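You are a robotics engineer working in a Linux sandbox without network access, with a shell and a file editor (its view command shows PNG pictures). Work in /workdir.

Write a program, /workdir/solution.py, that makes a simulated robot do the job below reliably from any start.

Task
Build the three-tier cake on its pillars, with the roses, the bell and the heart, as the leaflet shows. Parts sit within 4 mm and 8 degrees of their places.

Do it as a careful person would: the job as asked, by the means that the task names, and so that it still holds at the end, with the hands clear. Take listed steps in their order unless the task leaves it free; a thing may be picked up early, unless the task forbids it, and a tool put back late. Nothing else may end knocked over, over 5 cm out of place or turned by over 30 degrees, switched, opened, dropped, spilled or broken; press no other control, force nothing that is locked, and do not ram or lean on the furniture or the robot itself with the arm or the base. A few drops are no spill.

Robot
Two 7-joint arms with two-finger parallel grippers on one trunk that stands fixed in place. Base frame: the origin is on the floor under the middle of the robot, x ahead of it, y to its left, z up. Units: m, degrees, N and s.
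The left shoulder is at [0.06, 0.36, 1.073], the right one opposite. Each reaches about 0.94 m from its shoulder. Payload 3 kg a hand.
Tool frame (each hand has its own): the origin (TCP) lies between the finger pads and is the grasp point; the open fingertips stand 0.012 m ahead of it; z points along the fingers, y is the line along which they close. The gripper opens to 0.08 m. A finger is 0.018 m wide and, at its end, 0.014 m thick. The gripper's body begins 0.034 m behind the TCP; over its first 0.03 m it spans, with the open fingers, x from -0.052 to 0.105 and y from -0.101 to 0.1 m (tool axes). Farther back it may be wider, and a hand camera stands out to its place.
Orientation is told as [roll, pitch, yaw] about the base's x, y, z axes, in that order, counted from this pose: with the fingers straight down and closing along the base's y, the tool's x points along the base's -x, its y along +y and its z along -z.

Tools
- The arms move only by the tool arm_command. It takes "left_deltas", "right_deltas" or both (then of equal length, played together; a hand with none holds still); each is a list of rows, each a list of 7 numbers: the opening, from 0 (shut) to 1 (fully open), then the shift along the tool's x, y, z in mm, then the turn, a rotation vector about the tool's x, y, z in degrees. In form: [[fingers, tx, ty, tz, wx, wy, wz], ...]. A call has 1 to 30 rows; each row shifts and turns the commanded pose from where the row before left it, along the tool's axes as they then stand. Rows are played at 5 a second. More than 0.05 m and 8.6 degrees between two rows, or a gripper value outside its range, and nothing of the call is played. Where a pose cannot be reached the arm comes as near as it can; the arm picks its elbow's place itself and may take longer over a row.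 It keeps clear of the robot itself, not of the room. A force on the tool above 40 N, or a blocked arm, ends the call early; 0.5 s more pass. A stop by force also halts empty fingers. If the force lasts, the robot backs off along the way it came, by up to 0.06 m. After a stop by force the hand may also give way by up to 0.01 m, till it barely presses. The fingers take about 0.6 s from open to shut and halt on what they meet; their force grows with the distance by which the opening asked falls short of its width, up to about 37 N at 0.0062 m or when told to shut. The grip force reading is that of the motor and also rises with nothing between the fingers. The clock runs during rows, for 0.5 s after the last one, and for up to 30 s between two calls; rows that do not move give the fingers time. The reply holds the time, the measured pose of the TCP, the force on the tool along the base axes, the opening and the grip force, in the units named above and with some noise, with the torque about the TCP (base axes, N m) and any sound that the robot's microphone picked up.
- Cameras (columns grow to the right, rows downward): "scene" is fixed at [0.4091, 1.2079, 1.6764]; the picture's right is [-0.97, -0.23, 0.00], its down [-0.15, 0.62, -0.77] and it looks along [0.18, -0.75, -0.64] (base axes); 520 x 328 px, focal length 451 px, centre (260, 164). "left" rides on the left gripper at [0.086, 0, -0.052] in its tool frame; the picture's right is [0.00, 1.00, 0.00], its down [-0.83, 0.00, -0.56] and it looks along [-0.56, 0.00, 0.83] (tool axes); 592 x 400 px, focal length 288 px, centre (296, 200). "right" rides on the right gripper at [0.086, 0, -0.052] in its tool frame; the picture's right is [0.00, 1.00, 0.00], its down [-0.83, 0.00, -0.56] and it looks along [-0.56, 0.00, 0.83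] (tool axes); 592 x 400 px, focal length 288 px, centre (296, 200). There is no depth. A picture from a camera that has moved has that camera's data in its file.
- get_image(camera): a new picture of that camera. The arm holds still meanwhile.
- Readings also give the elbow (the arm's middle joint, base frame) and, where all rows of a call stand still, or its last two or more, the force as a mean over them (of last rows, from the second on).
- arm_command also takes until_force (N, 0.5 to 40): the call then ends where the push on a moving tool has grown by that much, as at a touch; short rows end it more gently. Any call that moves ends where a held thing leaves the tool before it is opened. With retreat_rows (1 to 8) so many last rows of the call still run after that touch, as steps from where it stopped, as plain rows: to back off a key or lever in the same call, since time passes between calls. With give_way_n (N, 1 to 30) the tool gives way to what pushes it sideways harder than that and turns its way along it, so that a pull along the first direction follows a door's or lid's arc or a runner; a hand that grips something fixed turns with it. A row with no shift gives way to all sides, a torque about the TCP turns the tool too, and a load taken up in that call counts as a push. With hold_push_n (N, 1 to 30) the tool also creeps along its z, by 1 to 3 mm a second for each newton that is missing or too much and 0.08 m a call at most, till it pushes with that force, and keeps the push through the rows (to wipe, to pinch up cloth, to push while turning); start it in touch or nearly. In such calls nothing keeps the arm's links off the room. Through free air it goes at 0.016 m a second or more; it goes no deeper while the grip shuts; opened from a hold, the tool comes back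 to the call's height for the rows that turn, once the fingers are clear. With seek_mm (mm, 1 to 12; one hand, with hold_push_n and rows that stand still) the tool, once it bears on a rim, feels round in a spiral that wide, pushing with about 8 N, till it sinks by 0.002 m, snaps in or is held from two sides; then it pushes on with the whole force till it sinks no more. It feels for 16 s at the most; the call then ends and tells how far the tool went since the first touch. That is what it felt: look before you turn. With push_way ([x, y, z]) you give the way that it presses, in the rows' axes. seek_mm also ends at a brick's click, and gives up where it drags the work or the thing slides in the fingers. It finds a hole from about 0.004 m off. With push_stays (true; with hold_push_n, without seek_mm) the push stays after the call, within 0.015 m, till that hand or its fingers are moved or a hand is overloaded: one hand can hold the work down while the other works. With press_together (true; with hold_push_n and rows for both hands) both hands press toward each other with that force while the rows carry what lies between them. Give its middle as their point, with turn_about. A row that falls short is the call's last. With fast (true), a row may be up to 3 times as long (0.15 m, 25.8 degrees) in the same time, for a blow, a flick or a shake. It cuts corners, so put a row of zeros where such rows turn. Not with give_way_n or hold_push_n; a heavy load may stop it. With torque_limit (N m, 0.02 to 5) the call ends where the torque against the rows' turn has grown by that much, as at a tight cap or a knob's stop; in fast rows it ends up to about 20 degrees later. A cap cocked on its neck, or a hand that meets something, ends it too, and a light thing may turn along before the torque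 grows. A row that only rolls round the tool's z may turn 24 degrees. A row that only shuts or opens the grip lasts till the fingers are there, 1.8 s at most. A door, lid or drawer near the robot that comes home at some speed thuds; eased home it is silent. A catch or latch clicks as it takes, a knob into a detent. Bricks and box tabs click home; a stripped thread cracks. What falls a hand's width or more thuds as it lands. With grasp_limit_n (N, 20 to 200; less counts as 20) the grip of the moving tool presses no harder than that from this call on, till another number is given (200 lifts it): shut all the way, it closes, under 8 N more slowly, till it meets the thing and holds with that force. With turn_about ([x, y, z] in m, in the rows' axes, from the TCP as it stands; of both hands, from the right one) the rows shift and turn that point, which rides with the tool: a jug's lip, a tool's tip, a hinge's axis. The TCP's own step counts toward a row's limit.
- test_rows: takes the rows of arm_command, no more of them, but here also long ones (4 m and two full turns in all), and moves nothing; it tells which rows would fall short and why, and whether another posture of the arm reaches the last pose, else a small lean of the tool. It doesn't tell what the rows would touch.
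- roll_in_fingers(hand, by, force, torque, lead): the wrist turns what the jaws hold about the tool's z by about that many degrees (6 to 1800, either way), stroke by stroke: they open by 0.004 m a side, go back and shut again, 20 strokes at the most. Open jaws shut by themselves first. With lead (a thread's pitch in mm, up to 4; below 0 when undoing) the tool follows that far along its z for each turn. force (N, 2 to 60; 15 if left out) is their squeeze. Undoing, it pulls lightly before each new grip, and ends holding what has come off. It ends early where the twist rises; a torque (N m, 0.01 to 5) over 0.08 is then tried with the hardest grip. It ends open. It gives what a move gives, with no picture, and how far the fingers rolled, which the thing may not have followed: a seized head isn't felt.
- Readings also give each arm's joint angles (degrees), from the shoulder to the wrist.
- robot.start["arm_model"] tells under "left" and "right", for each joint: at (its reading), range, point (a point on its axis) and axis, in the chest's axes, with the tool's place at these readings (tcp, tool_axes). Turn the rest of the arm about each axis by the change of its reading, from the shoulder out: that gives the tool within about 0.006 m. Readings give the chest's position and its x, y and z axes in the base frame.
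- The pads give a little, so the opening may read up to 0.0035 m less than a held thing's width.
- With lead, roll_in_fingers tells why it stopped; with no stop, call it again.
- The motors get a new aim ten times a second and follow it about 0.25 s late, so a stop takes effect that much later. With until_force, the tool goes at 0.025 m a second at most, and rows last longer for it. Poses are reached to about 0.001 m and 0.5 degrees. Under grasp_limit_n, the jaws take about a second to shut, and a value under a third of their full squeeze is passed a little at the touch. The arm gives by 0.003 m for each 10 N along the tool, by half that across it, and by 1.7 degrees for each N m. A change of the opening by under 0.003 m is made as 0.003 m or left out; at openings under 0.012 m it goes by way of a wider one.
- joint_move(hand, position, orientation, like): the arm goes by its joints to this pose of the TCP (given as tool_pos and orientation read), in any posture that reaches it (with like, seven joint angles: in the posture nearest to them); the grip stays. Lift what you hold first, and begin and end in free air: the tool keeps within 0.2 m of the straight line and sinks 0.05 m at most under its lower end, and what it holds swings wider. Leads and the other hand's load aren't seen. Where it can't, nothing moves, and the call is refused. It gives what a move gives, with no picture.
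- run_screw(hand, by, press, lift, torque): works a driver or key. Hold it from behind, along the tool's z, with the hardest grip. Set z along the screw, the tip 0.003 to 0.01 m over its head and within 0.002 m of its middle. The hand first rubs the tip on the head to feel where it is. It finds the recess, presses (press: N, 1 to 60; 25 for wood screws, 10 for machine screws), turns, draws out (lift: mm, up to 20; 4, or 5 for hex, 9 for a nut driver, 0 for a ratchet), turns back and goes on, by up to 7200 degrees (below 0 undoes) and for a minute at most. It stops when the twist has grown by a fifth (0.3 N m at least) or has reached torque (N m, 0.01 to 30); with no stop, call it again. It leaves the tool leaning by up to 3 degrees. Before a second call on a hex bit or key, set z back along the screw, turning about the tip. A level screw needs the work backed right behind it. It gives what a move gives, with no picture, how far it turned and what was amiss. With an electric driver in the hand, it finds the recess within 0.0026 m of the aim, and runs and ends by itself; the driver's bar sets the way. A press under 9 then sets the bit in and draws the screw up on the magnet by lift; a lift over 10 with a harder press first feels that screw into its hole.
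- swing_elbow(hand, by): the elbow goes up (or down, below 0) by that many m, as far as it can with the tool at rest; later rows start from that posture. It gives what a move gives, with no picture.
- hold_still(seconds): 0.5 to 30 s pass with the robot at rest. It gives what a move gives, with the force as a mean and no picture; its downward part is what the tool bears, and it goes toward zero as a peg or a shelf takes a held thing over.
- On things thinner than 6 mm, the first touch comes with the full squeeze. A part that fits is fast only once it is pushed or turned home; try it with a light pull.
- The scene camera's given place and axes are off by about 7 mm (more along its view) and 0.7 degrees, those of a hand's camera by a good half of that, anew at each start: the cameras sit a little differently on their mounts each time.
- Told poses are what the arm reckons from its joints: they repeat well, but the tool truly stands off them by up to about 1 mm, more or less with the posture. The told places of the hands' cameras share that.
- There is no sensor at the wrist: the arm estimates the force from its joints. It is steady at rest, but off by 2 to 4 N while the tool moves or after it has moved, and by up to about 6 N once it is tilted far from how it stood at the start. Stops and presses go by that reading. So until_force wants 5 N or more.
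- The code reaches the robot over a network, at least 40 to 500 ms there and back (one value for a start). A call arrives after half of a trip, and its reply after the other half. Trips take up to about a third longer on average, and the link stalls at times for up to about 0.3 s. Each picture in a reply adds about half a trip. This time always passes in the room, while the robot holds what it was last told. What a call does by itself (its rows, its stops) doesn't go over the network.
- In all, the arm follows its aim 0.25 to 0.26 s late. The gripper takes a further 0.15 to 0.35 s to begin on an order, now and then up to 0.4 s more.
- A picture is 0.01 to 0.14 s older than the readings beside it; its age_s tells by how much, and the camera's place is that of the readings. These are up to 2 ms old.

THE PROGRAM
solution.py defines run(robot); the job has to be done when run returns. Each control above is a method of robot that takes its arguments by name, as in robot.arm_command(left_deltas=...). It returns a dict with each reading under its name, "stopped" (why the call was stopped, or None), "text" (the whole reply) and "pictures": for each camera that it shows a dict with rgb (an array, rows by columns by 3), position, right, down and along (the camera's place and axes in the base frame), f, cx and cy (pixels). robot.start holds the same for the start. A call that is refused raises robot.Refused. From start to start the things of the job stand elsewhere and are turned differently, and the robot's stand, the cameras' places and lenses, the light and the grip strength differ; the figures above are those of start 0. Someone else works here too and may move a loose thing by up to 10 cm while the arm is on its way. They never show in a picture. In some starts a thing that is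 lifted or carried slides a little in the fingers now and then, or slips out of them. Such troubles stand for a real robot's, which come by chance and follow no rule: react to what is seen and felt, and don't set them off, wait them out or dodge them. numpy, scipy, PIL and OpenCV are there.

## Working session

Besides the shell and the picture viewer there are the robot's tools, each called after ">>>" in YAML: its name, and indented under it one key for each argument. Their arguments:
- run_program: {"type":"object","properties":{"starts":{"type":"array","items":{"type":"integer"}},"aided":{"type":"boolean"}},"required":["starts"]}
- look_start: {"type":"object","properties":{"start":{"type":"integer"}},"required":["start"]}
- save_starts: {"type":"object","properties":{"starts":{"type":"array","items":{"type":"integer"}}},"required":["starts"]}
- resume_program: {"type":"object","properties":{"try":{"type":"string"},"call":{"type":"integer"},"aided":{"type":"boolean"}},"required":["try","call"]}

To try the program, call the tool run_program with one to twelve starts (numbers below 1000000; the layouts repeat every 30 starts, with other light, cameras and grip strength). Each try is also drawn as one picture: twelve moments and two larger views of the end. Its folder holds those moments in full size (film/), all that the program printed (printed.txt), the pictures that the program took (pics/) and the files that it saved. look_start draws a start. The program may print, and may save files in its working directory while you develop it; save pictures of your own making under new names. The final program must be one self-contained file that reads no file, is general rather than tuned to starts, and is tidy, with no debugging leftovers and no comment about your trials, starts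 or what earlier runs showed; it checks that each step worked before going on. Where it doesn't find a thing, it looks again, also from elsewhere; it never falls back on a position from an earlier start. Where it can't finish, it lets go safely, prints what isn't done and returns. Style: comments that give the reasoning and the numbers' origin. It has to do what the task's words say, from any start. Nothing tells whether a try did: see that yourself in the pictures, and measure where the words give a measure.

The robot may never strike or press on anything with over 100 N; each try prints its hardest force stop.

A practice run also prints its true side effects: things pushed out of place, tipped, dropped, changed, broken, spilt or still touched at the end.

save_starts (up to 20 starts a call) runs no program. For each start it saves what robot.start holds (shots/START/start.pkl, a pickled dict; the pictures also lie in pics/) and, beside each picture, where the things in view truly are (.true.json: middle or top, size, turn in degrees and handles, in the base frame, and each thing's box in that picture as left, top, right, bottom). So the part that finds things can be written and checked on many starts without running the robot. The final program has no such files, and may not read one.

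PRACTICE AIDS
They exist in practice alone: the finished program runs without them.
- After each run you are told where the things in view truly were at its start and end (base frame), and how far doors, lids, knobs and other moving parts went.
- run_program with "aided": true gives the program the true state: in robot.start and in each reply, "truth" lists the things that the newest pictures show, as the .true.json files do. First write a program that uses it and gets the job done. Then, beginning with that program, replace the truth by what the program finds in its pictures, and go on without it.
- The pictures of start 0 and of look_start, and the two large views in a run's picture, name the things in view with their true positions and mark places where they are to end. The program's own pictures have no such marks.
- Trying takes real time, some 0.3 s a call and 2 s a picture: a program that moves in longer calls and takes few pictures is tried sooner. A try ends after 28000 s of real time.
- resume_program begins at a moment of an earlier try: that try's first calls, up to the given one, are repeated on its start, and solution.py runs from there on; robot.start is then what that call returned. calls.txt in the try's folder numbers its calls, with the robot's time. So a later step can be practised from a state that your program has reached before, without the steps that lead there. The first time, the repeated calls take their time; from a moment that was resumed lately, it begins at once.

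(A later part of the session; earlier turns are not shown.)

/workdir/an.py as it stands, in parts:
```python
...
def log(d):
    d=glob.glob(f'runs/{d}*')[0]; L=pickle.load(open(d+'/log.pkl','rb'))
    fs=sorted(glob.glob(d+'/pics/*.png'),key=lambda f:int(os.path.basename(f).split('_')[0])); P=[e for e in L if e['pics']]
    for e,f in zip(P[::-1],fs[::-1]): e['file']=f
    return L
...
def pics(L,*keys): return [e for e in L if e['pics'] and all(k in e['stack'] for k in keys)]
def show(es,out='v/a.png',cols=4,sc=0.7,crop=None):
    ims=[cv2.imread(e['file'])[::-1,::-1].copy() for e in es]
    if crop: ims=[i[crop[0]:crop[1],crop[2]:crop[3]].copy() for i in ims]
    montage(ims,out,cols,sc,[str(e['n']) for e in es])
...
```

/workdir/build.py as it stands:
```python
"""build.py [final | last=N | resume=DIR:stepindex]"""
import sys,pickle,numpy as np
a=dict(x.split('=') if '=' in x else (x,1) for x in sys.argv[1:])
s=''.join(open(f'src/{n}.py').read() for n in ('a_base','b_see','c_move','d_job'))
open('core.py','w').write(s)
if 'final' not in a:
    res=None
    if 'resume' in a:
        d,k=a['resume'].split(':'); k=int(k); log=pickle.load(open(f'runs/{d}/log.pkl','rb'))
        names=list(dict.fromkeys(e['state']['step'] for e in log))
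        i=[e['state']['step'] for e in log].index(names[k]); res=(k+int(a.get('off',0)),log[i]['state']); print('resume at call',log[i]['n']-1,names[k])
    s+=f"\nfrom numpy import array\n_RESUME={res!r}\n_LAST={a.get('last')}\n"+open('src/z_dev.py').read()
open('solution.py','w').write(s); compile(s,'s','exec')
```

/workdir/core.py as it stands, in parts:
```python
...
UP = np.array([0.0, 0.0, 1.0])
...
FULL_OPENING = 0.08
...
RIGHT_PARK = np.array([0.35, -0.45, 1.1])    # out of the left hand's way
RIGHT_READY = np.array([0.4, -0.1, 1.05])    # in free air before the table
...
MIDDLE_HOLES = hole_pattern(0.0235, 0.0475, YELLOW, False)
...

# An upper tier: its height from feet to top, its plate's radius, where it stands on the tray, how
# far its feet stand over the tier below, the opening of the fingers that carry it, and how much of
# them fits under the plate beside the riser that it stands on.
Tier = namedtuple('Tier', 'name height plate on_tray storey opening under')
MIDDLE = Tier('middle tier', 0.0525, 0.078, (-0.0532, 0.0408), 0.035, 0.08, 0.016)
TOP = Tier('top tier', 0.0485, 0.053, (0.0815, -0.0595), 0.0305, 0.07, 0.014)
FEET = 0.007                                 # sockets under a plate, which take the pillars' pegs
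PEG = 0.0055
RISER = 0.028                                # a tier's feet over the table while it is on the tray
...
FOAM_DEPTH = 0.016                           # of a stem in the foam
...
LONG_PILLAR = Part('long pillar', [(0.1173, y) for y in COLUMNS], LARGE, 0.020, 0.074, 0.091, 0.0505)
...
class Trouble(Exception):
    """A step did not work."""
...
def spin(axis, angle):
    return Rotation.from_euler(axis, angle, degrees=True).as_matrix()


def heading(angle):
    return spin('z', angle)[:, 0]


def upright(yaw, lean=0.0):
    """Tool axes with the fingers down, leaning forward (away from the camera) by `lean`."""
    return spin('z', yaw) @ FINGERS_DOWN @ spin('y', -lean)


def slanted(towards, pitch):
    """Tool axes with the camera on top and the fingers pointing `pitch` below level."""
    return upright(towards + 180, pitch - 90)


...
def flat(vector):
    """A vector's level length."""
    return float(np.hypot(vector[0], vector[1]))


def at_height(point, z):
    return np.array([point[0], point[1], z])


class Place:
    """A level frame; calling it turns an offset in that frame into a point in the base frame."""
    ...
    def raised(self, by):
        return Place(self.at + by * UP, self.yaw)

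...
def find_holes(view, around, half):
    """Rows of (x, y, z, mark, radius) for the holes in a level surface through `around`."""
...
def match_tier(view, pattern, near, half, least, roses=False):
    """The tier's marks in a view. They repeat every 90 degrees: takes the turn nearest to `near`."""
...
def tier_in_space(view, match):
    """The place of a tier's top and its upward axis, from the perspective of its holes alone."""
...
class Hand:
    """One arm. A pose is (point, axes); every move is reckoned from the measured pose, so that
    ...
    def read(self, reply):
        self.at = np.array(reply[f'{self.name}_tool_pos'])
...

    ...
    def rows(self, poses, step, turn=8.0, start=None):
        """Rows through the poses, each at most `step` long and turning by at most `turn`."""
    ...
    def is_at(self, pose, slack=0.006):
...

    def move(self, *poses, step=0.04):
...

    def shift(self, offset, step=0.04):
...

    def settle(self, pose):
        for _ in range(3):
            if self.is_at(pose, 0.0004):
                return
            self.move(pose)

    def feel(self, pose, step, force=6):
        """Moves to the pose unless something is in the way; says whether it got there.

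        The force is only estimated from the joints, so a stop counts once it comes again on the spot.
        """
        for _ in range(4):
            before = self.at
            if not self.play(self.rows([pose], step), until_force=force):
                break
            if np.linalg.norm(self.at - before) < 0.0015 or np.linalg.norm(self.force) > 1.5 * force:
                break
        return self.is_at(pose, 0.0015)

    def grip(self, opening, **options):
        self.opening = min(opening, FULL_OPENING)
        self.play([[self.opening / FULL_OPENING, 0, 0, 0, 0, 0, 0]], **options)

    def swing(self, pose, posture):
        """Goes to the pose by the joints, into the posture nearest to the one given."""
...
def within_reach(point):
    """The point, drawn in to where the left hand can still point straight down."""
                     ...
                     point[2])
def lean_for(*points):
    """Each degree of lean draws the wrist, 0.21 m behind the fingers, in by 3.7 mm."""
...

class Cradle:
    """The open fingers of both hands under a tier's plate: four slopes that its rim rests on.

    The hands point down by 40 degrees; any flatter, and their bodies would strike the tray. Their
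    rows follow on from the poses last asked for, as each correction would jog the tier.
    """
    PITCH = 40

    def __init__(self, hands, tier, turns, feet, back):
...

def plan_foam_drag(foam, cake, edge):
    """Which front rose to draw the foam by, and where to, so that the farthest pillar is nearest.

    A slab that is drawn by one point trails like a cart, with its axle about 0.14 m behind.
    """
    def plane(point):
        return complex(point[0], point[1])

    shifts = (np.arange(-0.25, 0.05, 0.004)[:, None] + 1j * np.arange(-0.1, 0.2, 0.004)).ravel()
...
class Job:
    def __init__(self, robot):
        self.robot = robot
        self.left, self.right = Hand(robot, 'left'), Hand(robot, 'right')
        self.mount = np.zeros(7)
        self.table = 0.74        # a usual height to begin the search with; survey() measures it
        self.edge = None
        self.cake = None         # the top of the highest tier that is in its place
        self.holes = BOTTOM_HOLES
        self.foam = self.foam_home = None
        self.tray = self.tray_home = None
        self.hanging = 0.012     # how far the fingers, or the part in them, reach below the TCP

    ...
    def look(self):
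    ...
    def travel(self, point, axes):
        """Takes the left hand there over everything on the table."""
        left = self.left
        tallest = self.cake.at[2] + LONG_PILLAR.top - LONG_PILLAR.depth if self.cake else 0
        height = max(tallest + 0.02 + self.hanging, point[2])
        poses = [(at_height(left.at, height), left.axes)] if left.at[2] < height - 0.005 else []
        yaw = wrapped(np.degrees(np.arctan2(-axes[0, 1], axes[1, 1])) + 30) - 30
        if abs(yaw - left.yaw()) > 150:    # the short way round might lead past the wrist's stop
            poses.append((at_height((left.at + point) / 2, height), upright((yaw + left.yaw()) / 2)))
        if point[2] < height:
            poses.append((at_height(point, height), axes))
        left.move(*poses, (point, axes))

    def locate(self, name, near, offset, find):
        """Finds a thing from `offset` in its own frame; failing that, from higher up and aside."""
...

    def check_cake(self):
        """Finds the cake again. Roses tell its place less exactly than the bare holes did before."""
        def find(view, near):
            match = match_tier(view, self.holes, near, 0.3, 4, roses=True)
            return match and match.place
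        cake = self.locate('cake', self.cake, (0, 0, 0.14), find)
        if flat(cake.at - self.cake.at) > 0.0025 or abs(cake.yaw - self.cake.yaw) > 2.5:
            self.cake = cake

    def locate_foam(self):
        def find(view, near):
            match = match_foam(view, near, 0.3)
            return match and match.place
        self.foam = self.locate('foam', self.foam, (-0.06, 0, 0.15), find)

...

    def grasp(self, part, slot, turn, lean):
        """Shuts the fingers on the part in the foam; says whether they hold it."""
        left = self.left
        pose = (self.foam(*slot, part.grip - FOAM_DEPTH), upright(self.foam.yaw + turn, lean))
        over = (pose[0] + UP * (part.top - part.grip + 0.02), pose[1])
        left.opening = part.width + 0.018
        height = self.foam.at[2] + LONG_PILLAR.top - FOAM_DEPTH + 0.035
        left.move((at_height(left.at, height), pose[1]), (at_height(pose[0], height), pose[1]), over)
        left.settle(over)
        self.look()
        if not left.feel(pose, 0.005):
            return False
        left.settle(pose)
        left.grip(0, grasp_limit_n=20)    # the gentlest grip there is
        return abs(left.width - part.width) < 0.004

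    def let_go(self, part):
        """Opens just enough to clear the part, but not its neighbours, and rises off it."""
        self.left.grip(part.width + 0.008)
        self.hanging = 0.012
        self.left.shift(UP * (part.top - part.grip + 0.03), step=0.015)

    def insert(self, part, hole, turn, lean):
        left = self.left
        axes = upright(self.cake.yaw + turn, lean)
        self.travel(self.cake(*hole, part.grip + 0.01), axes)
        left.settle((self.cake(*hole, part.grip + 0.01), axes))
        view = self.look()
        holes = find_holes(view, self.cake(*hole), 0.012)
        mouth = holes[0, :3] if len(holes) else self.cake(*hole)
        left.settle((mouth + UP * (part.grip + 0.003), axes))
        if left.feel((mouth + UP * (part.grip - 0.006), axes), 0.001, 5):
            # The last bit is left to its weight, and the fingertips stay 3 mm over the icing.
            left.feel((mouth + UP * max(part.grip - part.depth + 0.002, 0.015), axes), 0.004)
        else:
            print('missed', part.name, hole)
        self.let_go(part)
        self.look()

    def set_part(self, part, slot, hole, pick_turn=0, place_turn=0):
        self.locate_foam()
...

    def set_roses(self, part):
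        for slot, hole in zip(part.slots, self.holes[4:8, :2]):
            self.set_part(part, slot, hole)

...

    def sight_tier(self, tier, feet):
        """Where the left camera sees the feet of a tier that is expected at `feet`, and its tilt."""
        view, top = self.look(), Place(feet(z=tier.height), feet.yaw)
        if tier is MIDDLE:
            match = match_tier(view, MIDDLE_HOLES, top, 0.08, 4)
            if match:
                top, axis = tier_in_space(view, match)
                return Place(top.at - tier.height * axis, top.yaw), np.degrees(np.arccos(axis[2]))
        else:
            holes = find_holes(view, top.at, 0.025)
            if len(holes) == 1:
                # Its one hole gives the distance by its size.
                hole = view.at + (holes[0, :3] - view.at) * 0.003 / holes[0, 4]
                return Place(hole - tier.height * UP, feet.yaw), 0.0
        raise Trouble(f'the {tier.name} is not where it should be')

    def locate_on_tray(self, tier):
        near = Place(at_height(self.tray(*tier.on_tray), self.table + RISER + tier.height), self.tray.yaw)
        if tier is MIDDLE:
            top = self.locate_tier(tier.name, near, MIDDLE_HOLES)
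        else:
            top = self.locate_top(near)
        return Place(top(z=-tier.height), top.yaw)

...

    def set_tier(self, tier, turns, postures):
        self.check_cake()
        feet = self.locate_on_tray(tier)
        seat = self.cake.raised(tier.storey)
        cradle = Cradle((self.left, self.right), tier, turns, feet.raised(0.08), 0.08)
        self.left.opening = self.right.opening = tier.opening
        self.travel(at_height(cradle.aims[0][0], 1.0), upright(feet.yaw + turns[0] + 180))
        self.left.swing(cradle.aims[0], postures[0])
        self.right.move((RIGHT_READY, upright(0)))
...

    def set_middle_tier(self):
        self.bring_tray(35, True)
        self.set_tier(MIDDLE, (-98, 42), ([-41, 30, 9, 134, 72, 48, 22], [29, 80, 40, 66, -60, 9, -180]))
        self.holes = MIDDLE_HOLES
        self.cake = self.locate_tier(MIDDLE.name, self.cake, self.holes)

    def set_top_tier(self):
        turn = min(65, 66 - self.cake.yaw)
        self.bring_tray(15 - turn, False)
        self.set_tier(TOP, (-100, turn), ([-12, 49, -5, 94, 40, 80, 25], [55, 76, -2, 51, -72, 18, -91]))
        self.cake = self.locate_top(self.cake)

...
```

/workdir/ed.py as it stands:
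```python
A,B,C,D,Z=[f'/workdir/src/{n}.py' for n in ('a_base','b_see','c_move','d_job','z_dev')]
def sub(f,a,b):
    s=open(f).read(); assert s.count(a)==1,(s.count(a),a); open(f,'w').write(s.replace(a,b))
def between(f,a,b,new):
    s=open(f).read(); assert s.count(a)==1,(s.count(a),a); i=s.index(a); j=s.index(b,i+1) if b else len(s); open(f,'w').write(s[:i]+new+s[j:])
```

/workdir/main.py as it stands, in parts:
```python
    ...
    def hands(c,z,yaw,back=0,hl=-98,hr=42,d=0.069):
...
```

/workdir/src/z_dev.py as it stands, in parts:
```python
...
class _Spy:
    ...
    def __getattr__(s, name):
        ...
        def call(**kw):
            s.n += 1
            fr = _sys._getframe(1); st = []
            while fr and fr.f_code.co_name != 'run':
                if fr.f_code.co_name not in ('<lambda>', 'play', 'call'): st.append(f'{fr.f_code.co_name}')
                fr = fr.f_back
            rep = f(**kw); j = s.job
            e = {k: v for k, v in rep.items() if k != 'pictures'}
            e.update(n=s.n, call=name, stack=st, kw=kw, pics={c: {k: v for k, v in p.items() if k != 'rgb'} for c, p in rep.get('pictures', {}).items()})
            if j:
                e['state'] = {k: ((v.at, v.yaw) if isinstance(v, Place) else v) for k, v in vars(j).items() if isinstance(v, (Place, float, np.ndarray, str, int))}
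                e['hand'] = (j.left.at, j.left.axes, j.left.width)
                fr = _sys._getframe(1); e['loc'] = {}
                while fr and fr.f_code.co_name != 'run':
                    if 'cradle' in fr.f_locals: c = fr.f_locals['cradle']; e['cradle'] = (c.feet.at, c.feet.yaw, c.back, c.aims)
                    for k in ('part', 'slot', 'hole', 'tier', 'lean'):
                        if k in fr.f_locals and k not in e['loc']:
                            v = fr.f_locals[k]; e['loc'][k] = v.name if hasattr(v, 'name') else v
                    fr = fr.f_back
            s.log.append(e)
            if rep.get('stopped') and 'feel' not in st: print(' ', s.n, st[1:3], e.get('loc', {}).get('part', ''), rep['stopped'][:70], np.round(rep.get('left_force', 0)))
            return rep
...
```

View /workdir/v/a.png

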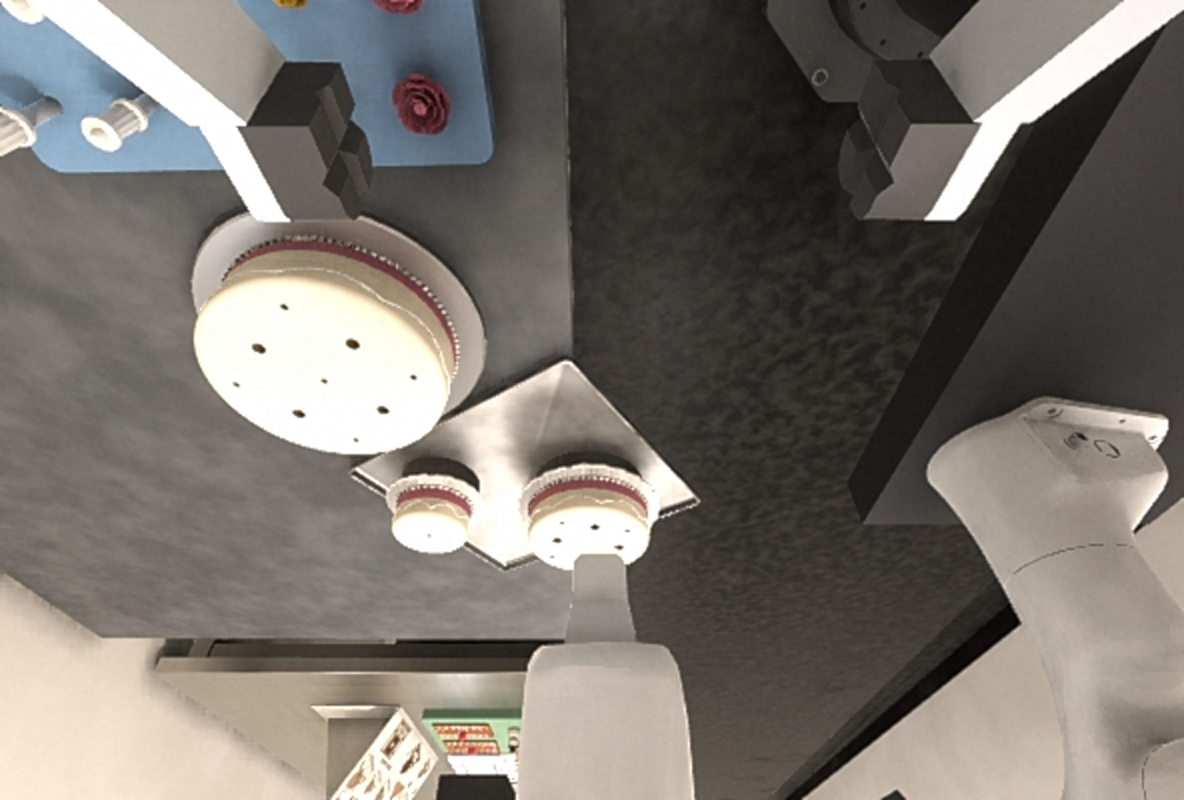

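View /workdir/runs/028_start0/film.png

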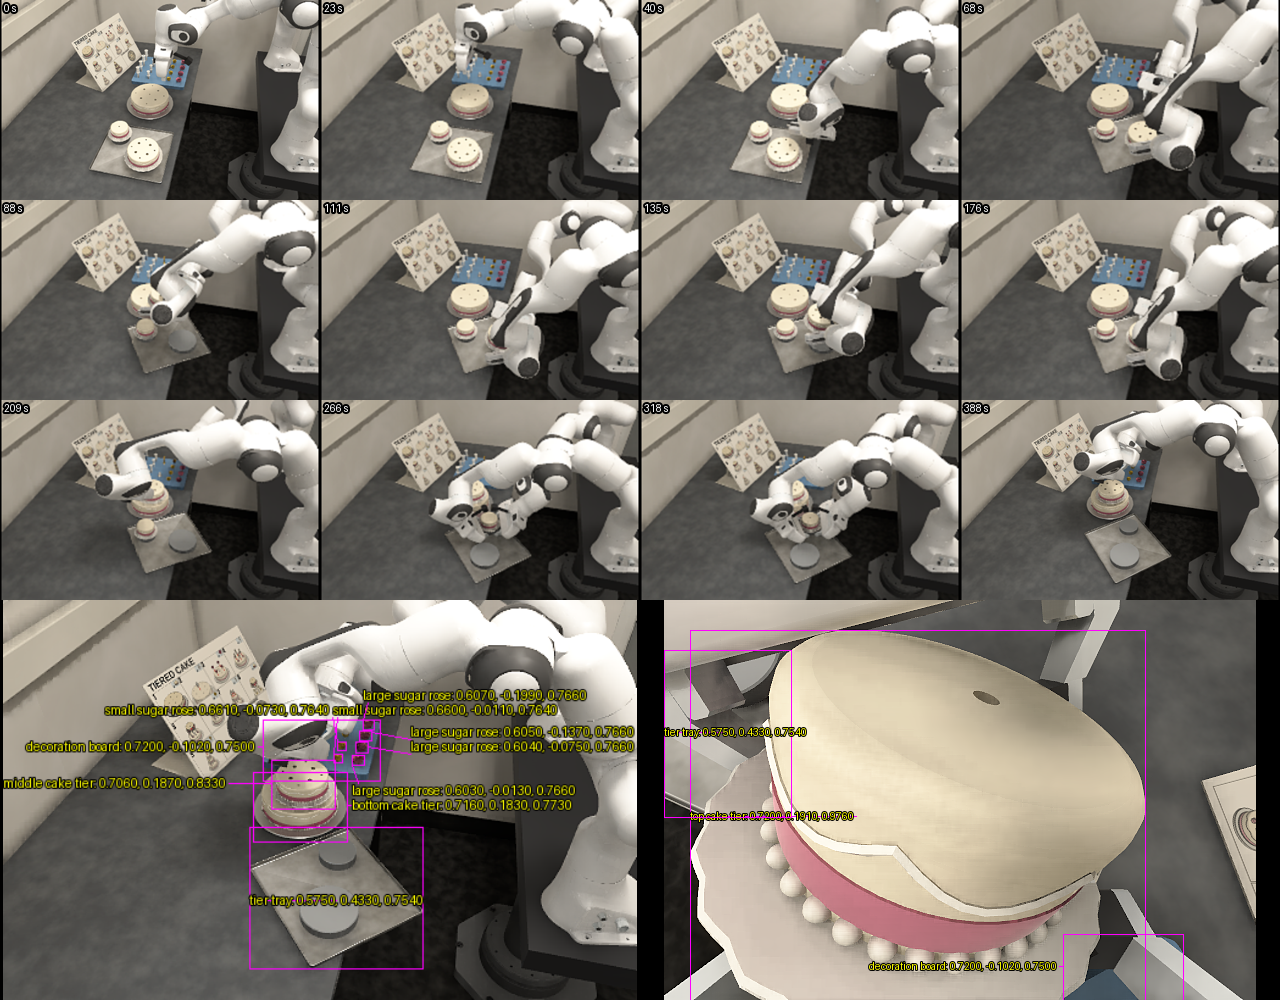

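```bash
cd /workdir; cat > exp4.py <<'E'

def run(robot):
    L,Rh=Hand(robot,'left'),Hand(robot,'right'); c=np.array([0.62,0.3,1.0])
    def P(hd,pitch,inn):
        ax=slanted(hd,pitch); return c-(0.0348-inn)*heading(hd)-ax@[0.009,0,-0.0065],ax
    L.move((np.array([0.6,0.42,1.1]),upright(45))); first=True
    for apart,pl,pr in ((163,42,42),(150,42,42),(150,38,48),(150,34,50),(150,44,44),(150,30,50),(140,42,42)):
        a=[P(20-apart,pl,-0.02),P(20,pr,-0.02)]
        if first: L.swing(a[0],[-12,49,-5,94,40,80,25]); Rh.swing(a[1],[55,76,-2,51,-72,18,-91]); first=False
        else:
            r=robot.arm_command(left_deltas=L.rows([a[0]]*1,1,180)[:1] if 0 else [L.rows([a[0]],1,180)[0][:1]+[v/3 for v in L.rows([a[0]],1,180)[0][1:]]]*3,right_deltas=[Rh.rows([a[1]],1,180)[0][:1]+[v/3 for v in Rh.rows([a[1]],1,180)[0][1:]]]*3); L.read(r); Rh.read(r); L.move(a[0]); Rh.move(a[1])
        a=[(L.at,L.axes),(Rh.at,Rh.axes)]; print(apart,pl,pr,end=': '); f0=None
        for inn in (-0.012,-0.006,-0.003,0,0.002,0.004,0.006,0.008,0.01,0.012,0.014,0.017,0.02):
            b=[P(20-apart,pl,inn),P(20,pr,inn)]; z=[[1,0,0,0,0,0,0]]*2
            r=robot.arm_command(left_deltas=L.rows([b[0]],1,180,a[0])+z,right_deltas=Rh.rows([b[1]],1,180,a[1])+z); L.read(r); Rh.read(r); a=b
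            f=(L.force@heading(20-apart)+Rh.force@heading(20))/2; f0=f if f0 is None else f0
            print(f'{inn*1000:.0f}:{f-f0:.0f}',end=' ')
            if f-f0<-5: break
        print(); b=[P(20-apart,pl,-0.02),P(20,pr,-0.02)]
        r=robot.arm_command(left_deltas=L.rows([b[0]],1,180,a[0]),right_deltas=Rh.rows([b[1]],1,180,a[1])); L.read(r); Rh.read(r)
E
cat core.py exp4.py > solution.py
```

```text
(no output)
```

>>> run_program:
  starts: [0]
  aided: true

```text
start 0: the program ran to its end; ended at 114 s after 87 calls; force stops 0; side effects: none; picture: runs/031_start0/film.png
truly, at the start (base frame, m): bottom cake tier middle [0.716, 0.183, 0.773], turned -87.0 degrees; middle cake tier middle [0.647, 0.536, 0.794], turned -89.0 degrees; top cake tier middle [0.783, 0.438, 0.792], turned -89.0 degrees; large sugar rose middle [0.603, -0.013, 0.766], turned -89.0 degrees; small sugar rose middle [0.66, -0.011, 0.764], turned -89.0 degrees; short pillar middle [0.776, -0.008, 0.78], turned -89.0 degrees; long pillar middle [0.836, -0.007, 0.789], turned -89.0 degrees; large sugar rose middle [0.604, -0.075, 0.766], turned -89.0 degrees; small sugar rose middle [0.661, -0.073, 0.764], turned -89.0 degrees; short pillar middle [0.777, -0.07, 0.78], turned -89.0 degrees; long pillar middle [0.837, -0.069, 0.789], turned -89.0 degrees; large sugar rose middle [0.605, -0.137, 0.766], turned -89.0 degrees; small sugar rose middle [0.662, -0.135, 0.764], turned -89.0 degrees; short pillar middle [0.778, -0.132, 0.78], turned -89.0 degrees; long pillar middle [0.838, -0.131, 0.789], turned -89.0 degrees; large sugar rose middle [0.607, -0.199, 0.766], turned -89.0 degrees
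truly, at the end (base frame, m): bottom cake tier middle [0.716, 0.183, 0.773], turned -87.0 degrees; middle cake tier middle [0.647, 0.536, 0.794], turned -89.0 degrees; top cake tier middle [0.783, 0.438, 0.792], turned -89.0 degrees; large sugar rose middle [0.603, -0.013, 0.766], turned -89.0 degrees; small sugar rose middle [0.66, -0.011, 0.764], turned -89.0 degrees; short pillar middle [0.776, -0.008, 0.78], turned -89.0 degrees; long pillar middle [0.836, -0.007, 0.789], turned -89.0 degrees; small sugar rose middle [0.661, -0.073, 0.764], turned -89.0 degrees; short pillar middle [0.777, -0.07, 0.78], turned -89.0 degrees; long pillar middle [0.837, -0.069, 0.789], turned -89.0 degrees; small sugar rose middle [0.662, -0.135, 0.764], turned -89.0 degrees; short pillar middle [0.778, -0.132, 0.78], turned -89.0 degrees; long pillar middle [0.838, -0.131, 0.789], turned -89.0 degrees; short pillar middle [0.78, -0.194, 0.78], turned -89.0 degrees; sugar bell middle [0.718, -0.04, 0.768], turned -89.0 degrees; heart topper middle [0.721, -0.166, 0.78], turned -89.0 degrees
163 42 42: -12:0 -6:-0 -3:-1 0:-1 2:-2 4:-1 6:-1 8:-3 10:-6 
150 42 42: -12:0 -6:-2 -3:-0 0:-1 2:-1 4:-1 6:-2 8:-5 
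150 38 48: -12:0 -6:1 -3:0 0:-0 2:-0 4:-1 6:-2 8:-5 10:-9 
150 34 50: -12:0 -6:-1 -3:-0 0:-1 2:-1 4:-2 6:-1 8:-4 10:-9 
150 44 44: -12:0 -6:-0 -3:-0 0:0 2:-0 4:-3 6:-6 
150 30 50: -12:0 -6:-0 -3:-0 0:-1 2:-0 4:-0 6:-0 8:0 10:-4 12:-8 
140 42 42: -12:0 -6:-0 -3:-1 0:-0 2:-2 4:-4 6:-6
```

```bash
cd /workdir; python3 -c "
from an import *
es=[]
for d,parts in (('026_start25',('bell','large rose','long pillar')),('026_start19',('long pillar',)),('026_start0',('short pillar',))):
    L=log(d)
    for p in parts:
        x=[e for e in pics(L,'set_part') if e['loc']['part']==p and e['stack'][1]!='locate']
        x=x[5:10] if p!='bell' else x
        es+=[x[0],x[2],x[3],x[4]]
show(es,cols=8,sc=0.95,crop=(0,260,216,376))"
```

```text
(no output)
```

View /workdir/v/a.png

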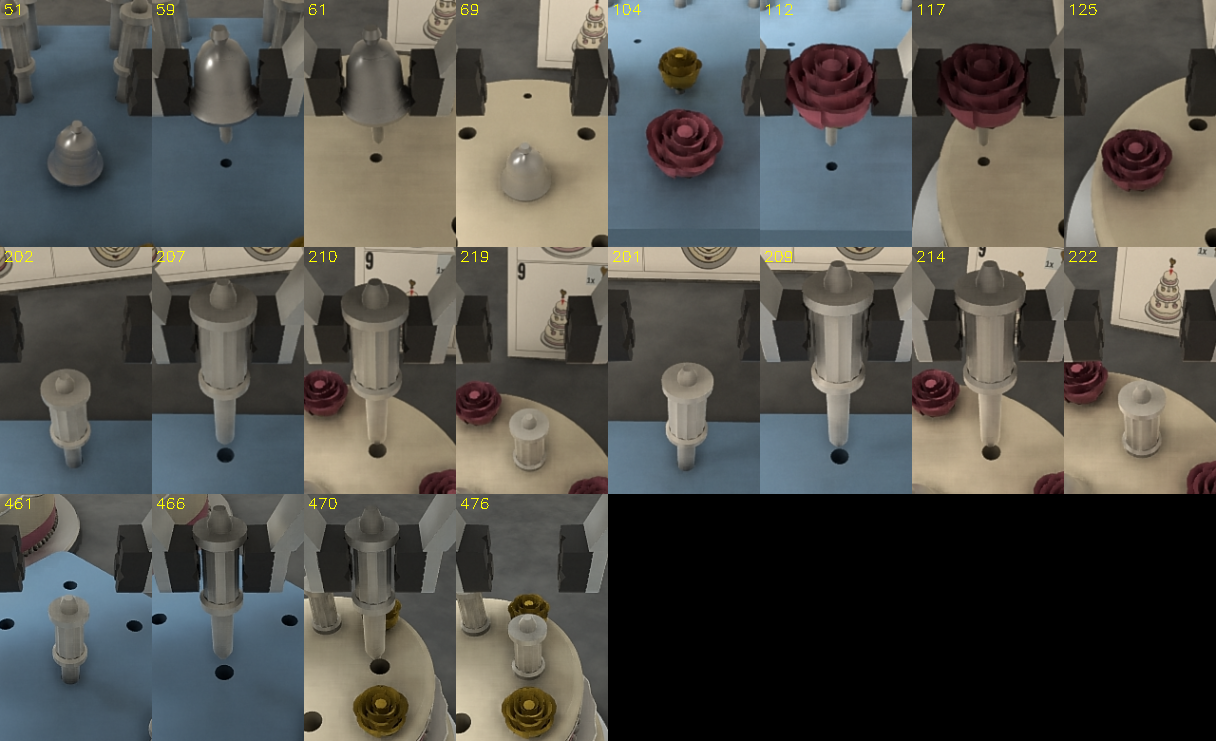

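```bash
cd /workdir; cat > e.py <<'E'
from ed import *
between(A,'# An upper tier:','FEET = ','''# An upper tier: its height from feet to top, its plate's radius, where it stands on the tray, how
# far its feet stand over the tier below, and the room between its plate and the roses down there.
# Then, for the left and the right hand: their pitch and how far their pads go in under the rim at
# the riser, which stops the fingertips, and their pitch while carrying.
Tier = namedtuple('Tier', 'name height plate on_tray storey room pitch inside carrying')
MIDDLE = Tier('middle tier', 0.0525, 0.078, (-0.0532, 0.0408), 0.0352, 0.0208, (40, 40), (0.005, 0.005), 40)
TOP = Tier('top tier', 0.0485, 0.053, (0.0815, -0.0595), 0.0305, 0.0195, (41, 47), (0.003, 0.004), 26)
''')
sub(A,"PEG = 0.0055","PEG = 0.0062")
between(C,'class Cradle:','def plan_foam_drag','''# How the hands hold a tier: the place of its feet; for each hand its pitch, how far its pads are in
# under the rim and how much higher it is; and how far both are drawn back along their fingers.
Hold = namedtuple('Hold', 'at yaw pitch inside rise back')


class Cradle:
    """The open fingers of both hands under a tier's plate.

    The fingers must slant, or the hands would strike the tray. A plate whose rim lies on such
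    slopes creeps off them, so they go in further, until its flat underside lies on the back corners
    of the four pads. That level stretch is 7.5 mm long. The rows follow on from the poses last asked
    for, since each correction would jog the tier.
    """
    CORNER = np.array([0.009, 0, -0.0065])    # of a pad, 18.5 mm long, in the tool's frame
    SNUG = 0.0055

    def __init__(self, hands, tier, turns, hold):
        self.hands, self.tier, self.turns, self.hold = hands, tier, turns, hold
        self.aims = self.poses(hold)

    def feet(self):
        return Place(self.hold.at, self.hold.yaw)

    def depth(self):
        """How far the fingertips reach below the plate."""
        return -(spin('y', self.tier.carrying) @ [0.012 - self.CORNER[2], 0, -0.018])[2]

    def poses(self, hold):
        rim = np.sqrt(self.tier.plate ** 2 - (FULL_OPENING / 2) ** 2)
        poses = []
        for turn, pitch, inside, rise in zip(self.turns, hold.pitch, hold.inside, hold.rise):
            axes = slanted(hold.yaw + turn, pitch)
            corner = hold.at + (FEET + rise) * UP - (rim - inside) * heading(hold.yaw + turn)
            poses.append((corner - axes @ self.CORNER - hold.back * axes[:, 2], axes))
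        return poses

    def play(self, steps):
        """Plays one row for each pair of poses. A tier that is set down ends a call early."""
        for _ in range(4):
            left, right = (hand.rows([pair[i] for pair in steps], 1, 180, self.aims[i])
                           for i, hand in enumerate(self.hands))
            reply = self.hands[0].robot.arm_command(left_deltas=left, right_deltas=right)
            for hand in self.hands:
                hand.read(reply)
            self.aims = [(hand.at, hand.axes) for hand in self.hands] if reply['stopped'] else steps[-1]
            if not reply['stopped'] or max(np.linalg.norm(hand.force) for hand in self.hands) > 20:
                break
            steps = steps[np.argmin([np.linalg.norm(pair[0][0] - self.aims[0][0]) for pair in steps]):]
        if not all(hand.is_at(pose) for hand, pose in zip(self.hands, steps[-1])):
            raise Trouble(f'the hands did not follow with the {self.tier.name} ({reply["stopped"]})')

    def go(self, step, **changes):
        """Changes the hold. Each call gathers and loses speed softly; its longest row is `step`."""
        start, goal = self.hold, self.hold._replace(**changes)
        length = max(np.linalg.norm(there[0] - here[0] - 0.2 * share * (there[1] - here[1])[:, 2])
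                     for there, here in zip(self.poses(goal), self.poses(start)) for share in (0, 1))
        count = int(np.pi / 2 * length / step) + 2    # the way of the fingers, or of the wrists
        calls = -(-count // 30)
        for call in range(calls):
            shares = (call + (1 - np.cos(np.linspace(0, np.pi, -(-count // calls) + 1)[1:])) / 2) / calls
            self.play([self.poses(Hold(*(a + share * np.subtract(b, a) for a, b in zip(start, goal))))
                       for share in shares])
        self.hold = goal


''')
between(C,'    def settle(self','    def grip(self','''    def settle(self, pose):
        """Poses are only reached to about 1 mm; a second try takes out most of what is left."""
        self.move(pose)
        if not self.is_at(pose, 0.0008):
            self.move(pose)

    def feel(self, pose, step, force=6):
        """Moves to the pose unless something is in the way; says whether it got there.

        The force is only estimated from the joints, so a stop counts once it comes again on the spot.
        """
        for _ in range(4):
            before = self.at
            if not self.play(self.rows([pose], step), until_force=force):
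                return self.is_at(pose)
            if np.linalg.norm(self.at - before) < 0.0015 or np.linalg.norm(self.force) > 1.5 * force:
                break
        return self.is_at(pose, 0.002)

''')
between(D,'    def check_cake(self','    def locate_foam','''    def check_cake(self):
        """Finds the cake again. Roses tell its place less exactly than the bare holes did before."""
        def find(view, near):
            match = match_tier(view, self.holes, near, 0.3, 4, roses=True)
            return match and match.place
        cake = self.locate('cake', self.cake, (-0.025, 0, 0.16), find)
        if flat(cake.at - self.cake.at) > 0.002 or abs(cake.yaw - self.cake.yaw) > 2:
            self.cake = cake

''')
between(D,'    def grasp(self','    def set_roses','''    def grasp(self, part, slot, turn, lean):
        """Shuts the fingers on the part in the foam; says whether they hold it."""
        left = self.left
        pose = (self.foam(*slot, part.grip - FOAM_DEPTH), upright(self.foam.yaw + turn, lean))
        over = (pose[0] + UP * (part.top - part.grip + 0.02), pose[1])
        left.opening = part.width + 0.018
        height = self.foam.at[2] + LONG_PILLAR.top - FOAM_DEPTH + 0.035
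        left.move((at_height(left.at, height), pose[1]), (at_height(pose[0], height), pose[1]), over)
        self.look()
        if not left.feel(pose, 0.005):
            return False
        if not left.is_at(pose, 0.0008):
            left.move(pose)
        left.grip(0, grasp_limit_n=20)    # the gentlest grip there is
        return self.holds(part)

    def holds(self, part):
        return abs(self.left.width - part.width) < 0.004

    def let_go(self, part):
        """Opens just enough to clear the part, but not its neighbours, and rises off it."""
        self.left.grip(part.width + 0.008)
        self.hanging = 0.012
        self.left.shift(UP * (part.top - part.grip + 0.03), step=0.015)

    def take(self, part, slot, turn, lean):
        """Lifts the part out of the foam. Returns where its tip is in the tool's frame."""
        left = self.left
        for _ in range(3):
            self.locate_foam()
            if self.grasp(part, slot, turn, lean):
                tip = left.axes.T @ (self.foam(*slot, -FOAM_DEPTH) - left.at)
                self.hanging = part.grip
                left.shift(UP * (FOAM_DEPTH + 0.014), step=0.006)
                self.look()
                if self.holds(part):
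                    return tip * [1, 0, 1]
            self.let_go(part)
        raise Trouble(f'the {part.name} could not be taken')

    def insert(self, part, hole, turn, lean, tip):
        left = self.left
        nudges = [(0, 0), (0.002, 0), (-0.002, 0), (0, 0.002), (0, -0.002), (0.004, 0), (-0.004, 0)]
        for _ in range(10):
            axes = upright(self.cake.yaw + turn, lean)
            self.travel(self.cake(*hole, 0.01) - axes @ tip, axes)
            holes = find_holes(self.look(), self.cake(*hole), 0.014)
            if not self.holds(part):
                raise Trouble(f'the {part.name} has slipped out')
            if not len(holes):
                self.check_cake()
                continue
            if not nudges:
                break
            mouth = holes[0, :3] - axes @ (tip + [*nudges.pop(0), 0])
            left.settle((mouth + 0.003 * UP, axes))
            if left.feel((mouth - 0.007 * UP, axes), 0.001, 5):
                # A stem that leans in the fingers would bind further down: the rest is left to its
                # weight. The fingertips stay 3 mm over the icing.
                left.feel((mouth - min(0.018, part.grip - 0.015) * UP, axes), 0.003, 5)
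                self.let_go(part)
                self.look()
                return
            print('missed', part.name, hole)
            left.shift(0.012 * UP, step=0.006)
        raise Trouble(f'the {part.name} did not go into its hole')

    def set_part(self, part, slot, hole, pick_turn=0, place_turn=0):
        lean = lean_for(self.foam(*slot), self.cake(*hole))
        self.insert(part, hole, place_turn, lean, self.take(part, slot, pick_turn, lean))

''')
sub(D,'''        height = max(tallest + 0.02 + self.hanging, point[2])
''','''        height = max(tallest + 0.02 + self.hanging, point[2]) if flat(point - left.at) > 0.01 else point[2]
''')
between(D,'    def sight_tier(self','    def locate_on_tray','''    def sight_tier(self, tier, feet):
        """The middle of the top of a tier whose feet are expected at `feet`, and the place of its feet.

        The top tier's one hole gives its distance by its size, but neither its turn nor its tilt.
        """
        view, top = self.look(), feet.raised(tier.height)
        if tier is MIDDLE:
            match = match_tier(view, MIDDLE_HOLES, top, 0.08, 4)
            if match:
                top, axis = tier_in_space(view, match)
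                return top.at, Place(top.at - tier.height * axis, top.yaw)
        else:
            holes = find_holes(view, top.at, 0.025)
            if len(holes) == 1:
                hole = view.at + (holes[0, :3] - view.at) * self.hole_radius / holes[0, 4]
                self.seen_radius = holes[0, 4]
                return hole, Place(holes[0, :3] - tier.height * UP, feet.yaw)
        raise Trouble(f'the {tier.name} is not where it should be')

''')
sub(D,"        self.hanging = 0.012     #","        self.hole_radius = 0.003\n        self.hanging = 0.012     #")
between(D,'    def set_tier(self','    def set_middle_tier','''    def take_up(self, cradle, feet):
        """Slides the fingers under the tier and lifts it off its riser. Returns where it stood."""
        tier, inside = cradle.tier, np.array(cradle.tier.inside)
        cradle.go(0.03, at=feet(z=-0.002))
        cradle.go(0.02, back=0.025)
        for tries_left in (2, 1, 0):
            _, seen = self.sight_tier(tier, feet)
            feet = Place(at_height(seen.at, feet.at[2]), seen.yaw)
            cradle.go(0.006, at=feet(z=-0.002), yaw=feet.yaw, back=0)
            cradle.go(0.002, inside=inside)
            _, before = self.sight_tier(tier, feet)
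            cradle.go(0.003, at=feet(z=0.009))
            _, after = self.sight_tier(tier, cradle.feet())
            lean = after.at - before.at
            print(tier.name, 'pushed', (1000 * (before.at - feet.at)).round(1), 'lean', (1000 * lean).round(1))
            if flat(lean) < 0.0014 or tier is MIDDLE or not tries_left:
                break
            # Its top leans toward a finger that has not got in far enough.
            cradle.go(0.003, at=feet(z=-0.002))
            cradle.go(0.003, inside=(-0.001, -0.001))
            inside[np.argmin([lean @ heading(feet.yaw + turn) for turn in cradle.turns])] += 0.0012
        # Clear of the riser, the hands flatten a little, which parts their cameras, and go in fully.
        cradle.go(0.006, at=feet(z=0.02), pitch=np.clip(tier.carrying, np.subtract(tier.pitch, 8), 90))
        cradle.go(0.002, inside=(Cradle.SNUG, Cradle.SNUG))
        cradle.go(0.012, at=feet(z=0.07), pitch=(tier.carrying, tier.carrying))
        self.sight_tier(tier, cradle.feet())
        if tier is TOP:
            self.hole_radius = self.seen_radius
        return feet

    def set_down(self, cradle, seat):
        """Lowers the tier's sockets onto the pegs and draws the fingers out from under it."""
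        tier, hover = cradle.tier, PEG + 0.003
        # The right fingers are over roses and stay above them. The left ones, between roses, go on
        # down, so the tier drops onto the pegs on their side first.
        over_roses = cradle.depth() - tier.room + 0.0003
        for x, y, yaw in ((0, 0, 0), (0, 0, 2.5), (0, 0, -2.5), (0.002, 0, 0), (-0.002, 0, 0),
                          (0, 0.002, 0), (0, -0.002, 0), (0, 0, 5), (0, 0, -5)):
            cradle.go(0.004, at=at_height(cradle.hold.at, seat.at[2] + hover), rise=(0, 0))
            for _ in range(3):
                _, seen = self.sight_tier(tier, cradle.feet())
                off, turn = at_height(seat(x, y) - seen.at, 0), seat.yaw + yaw - seen.yaw
                if flat(off) < 0.0006 and abs(turn) < 0.7:
                    break
                cradle.go(0.002, at=cradle.hold.at + off, yaw=cradle.hold.yaw + turn)
            cradle.go(0.0015, rise=(over_roses - hover, over_roses - hover))
            cradle.go(0.0015, rise=(-0.0005 - hover, over_roses - hover))
            top, _ = self.sight_tier(tier, seat.raised(0.003))
            print(tier.name, 'down', (1000 * (top - seat(z=tier.height))).round(1))
            if top[2] < seat.at[2] + tier.height + PEG - 0.002:
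                cradle.go(0.002, inside=(-0.003, -0.01))
                top, _ = self.sight_tier(tier, seat)
                print(tier.name, 'free', (1000 * (top - seat(z=tier.height))).round(1))
                if top[2] < seat.at[2] + tier.height + 0.0018 and flat(top - seat.at) < 0.004:
                    return Place(at_height(top, seat.at[2] + tier.height), seat.yaw)
                cradle.go(0.002, rise=(-0.002 - hover, over_roses - 0.001 - hover))
                cradle.go(0.002, inside=(Cradle.SNUG, Cradle.SNUG))
        raise Trouble(f'the {tier.name} did not go onto its pillars')

    def set_tier(self, tier, turns, postures):
        self.check_cake()
        feet, seat = self.locate_on_tray(tier), self.cake.raised(tier.storey)
        cradle = Cradle((self.left, self.right), tier, turns,
                        Hold(feet(z=0.08), feet.yaw, tier.pitch, (-0.001, -0.001), (0, 0), 0.08))
        self.left.opening = self.right.opening = FULL_OPENING
        self.travel(at_height(cradle.aims[0][0], 1.0), upright(feet.yaw + turns[0] + 180))
        self.left.swing(cradle.aims[0], postures[0])
        self.right.move((RIGHT_READY, upright(0)))
        self.right.swing(cradle.aims[1], postures[1])

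        self.take_up(cradle, feet)
        high = seat(z=PEG + 0.03)
        cradle.go(0.012, at=at_height(cradle.hold.at, high[2]))
        cradle.go(0.012, at=high, yaw=seat.yaw)
        self.sight_tier(tier, cradle.feet())
        self.cake = self.set_down(cradle, seat)

        cradle.go(0.006, back=0.025)
        cradle.go(0.03, back=0.13)
        self.right.shift(0.05 * UP)
        self.right.swing((RIGHT_READY, upright(0)), self.right.first_posture)
        self.right.move((RIGHT_PARK, upright(0)))
        self.left.shift(0.05 * UP)
        self.left.swing((within_reach(self.left.at), upright(60)), self.left.first_posture)

''')
sub(D,"(-100, turn)","(turn - 150, turn)")
sub(Z,"e['cradle'] = (c.feet.at, c.feet.yaw, c.back, c.aims)","e['cradle'] = (tuple(c.hold), c.aims)")
E
python3 e.py && python3 build.py && python3 -c "
from core import *
for t in (MIDDLE,TOP): print(Cradle(None,t,(0,90),Hold(np.zeros(3),0,t.pitch,t.inside,(0,0),0)).depth())"
```

```text
0.02568037075534258
0.024288159048982936
```

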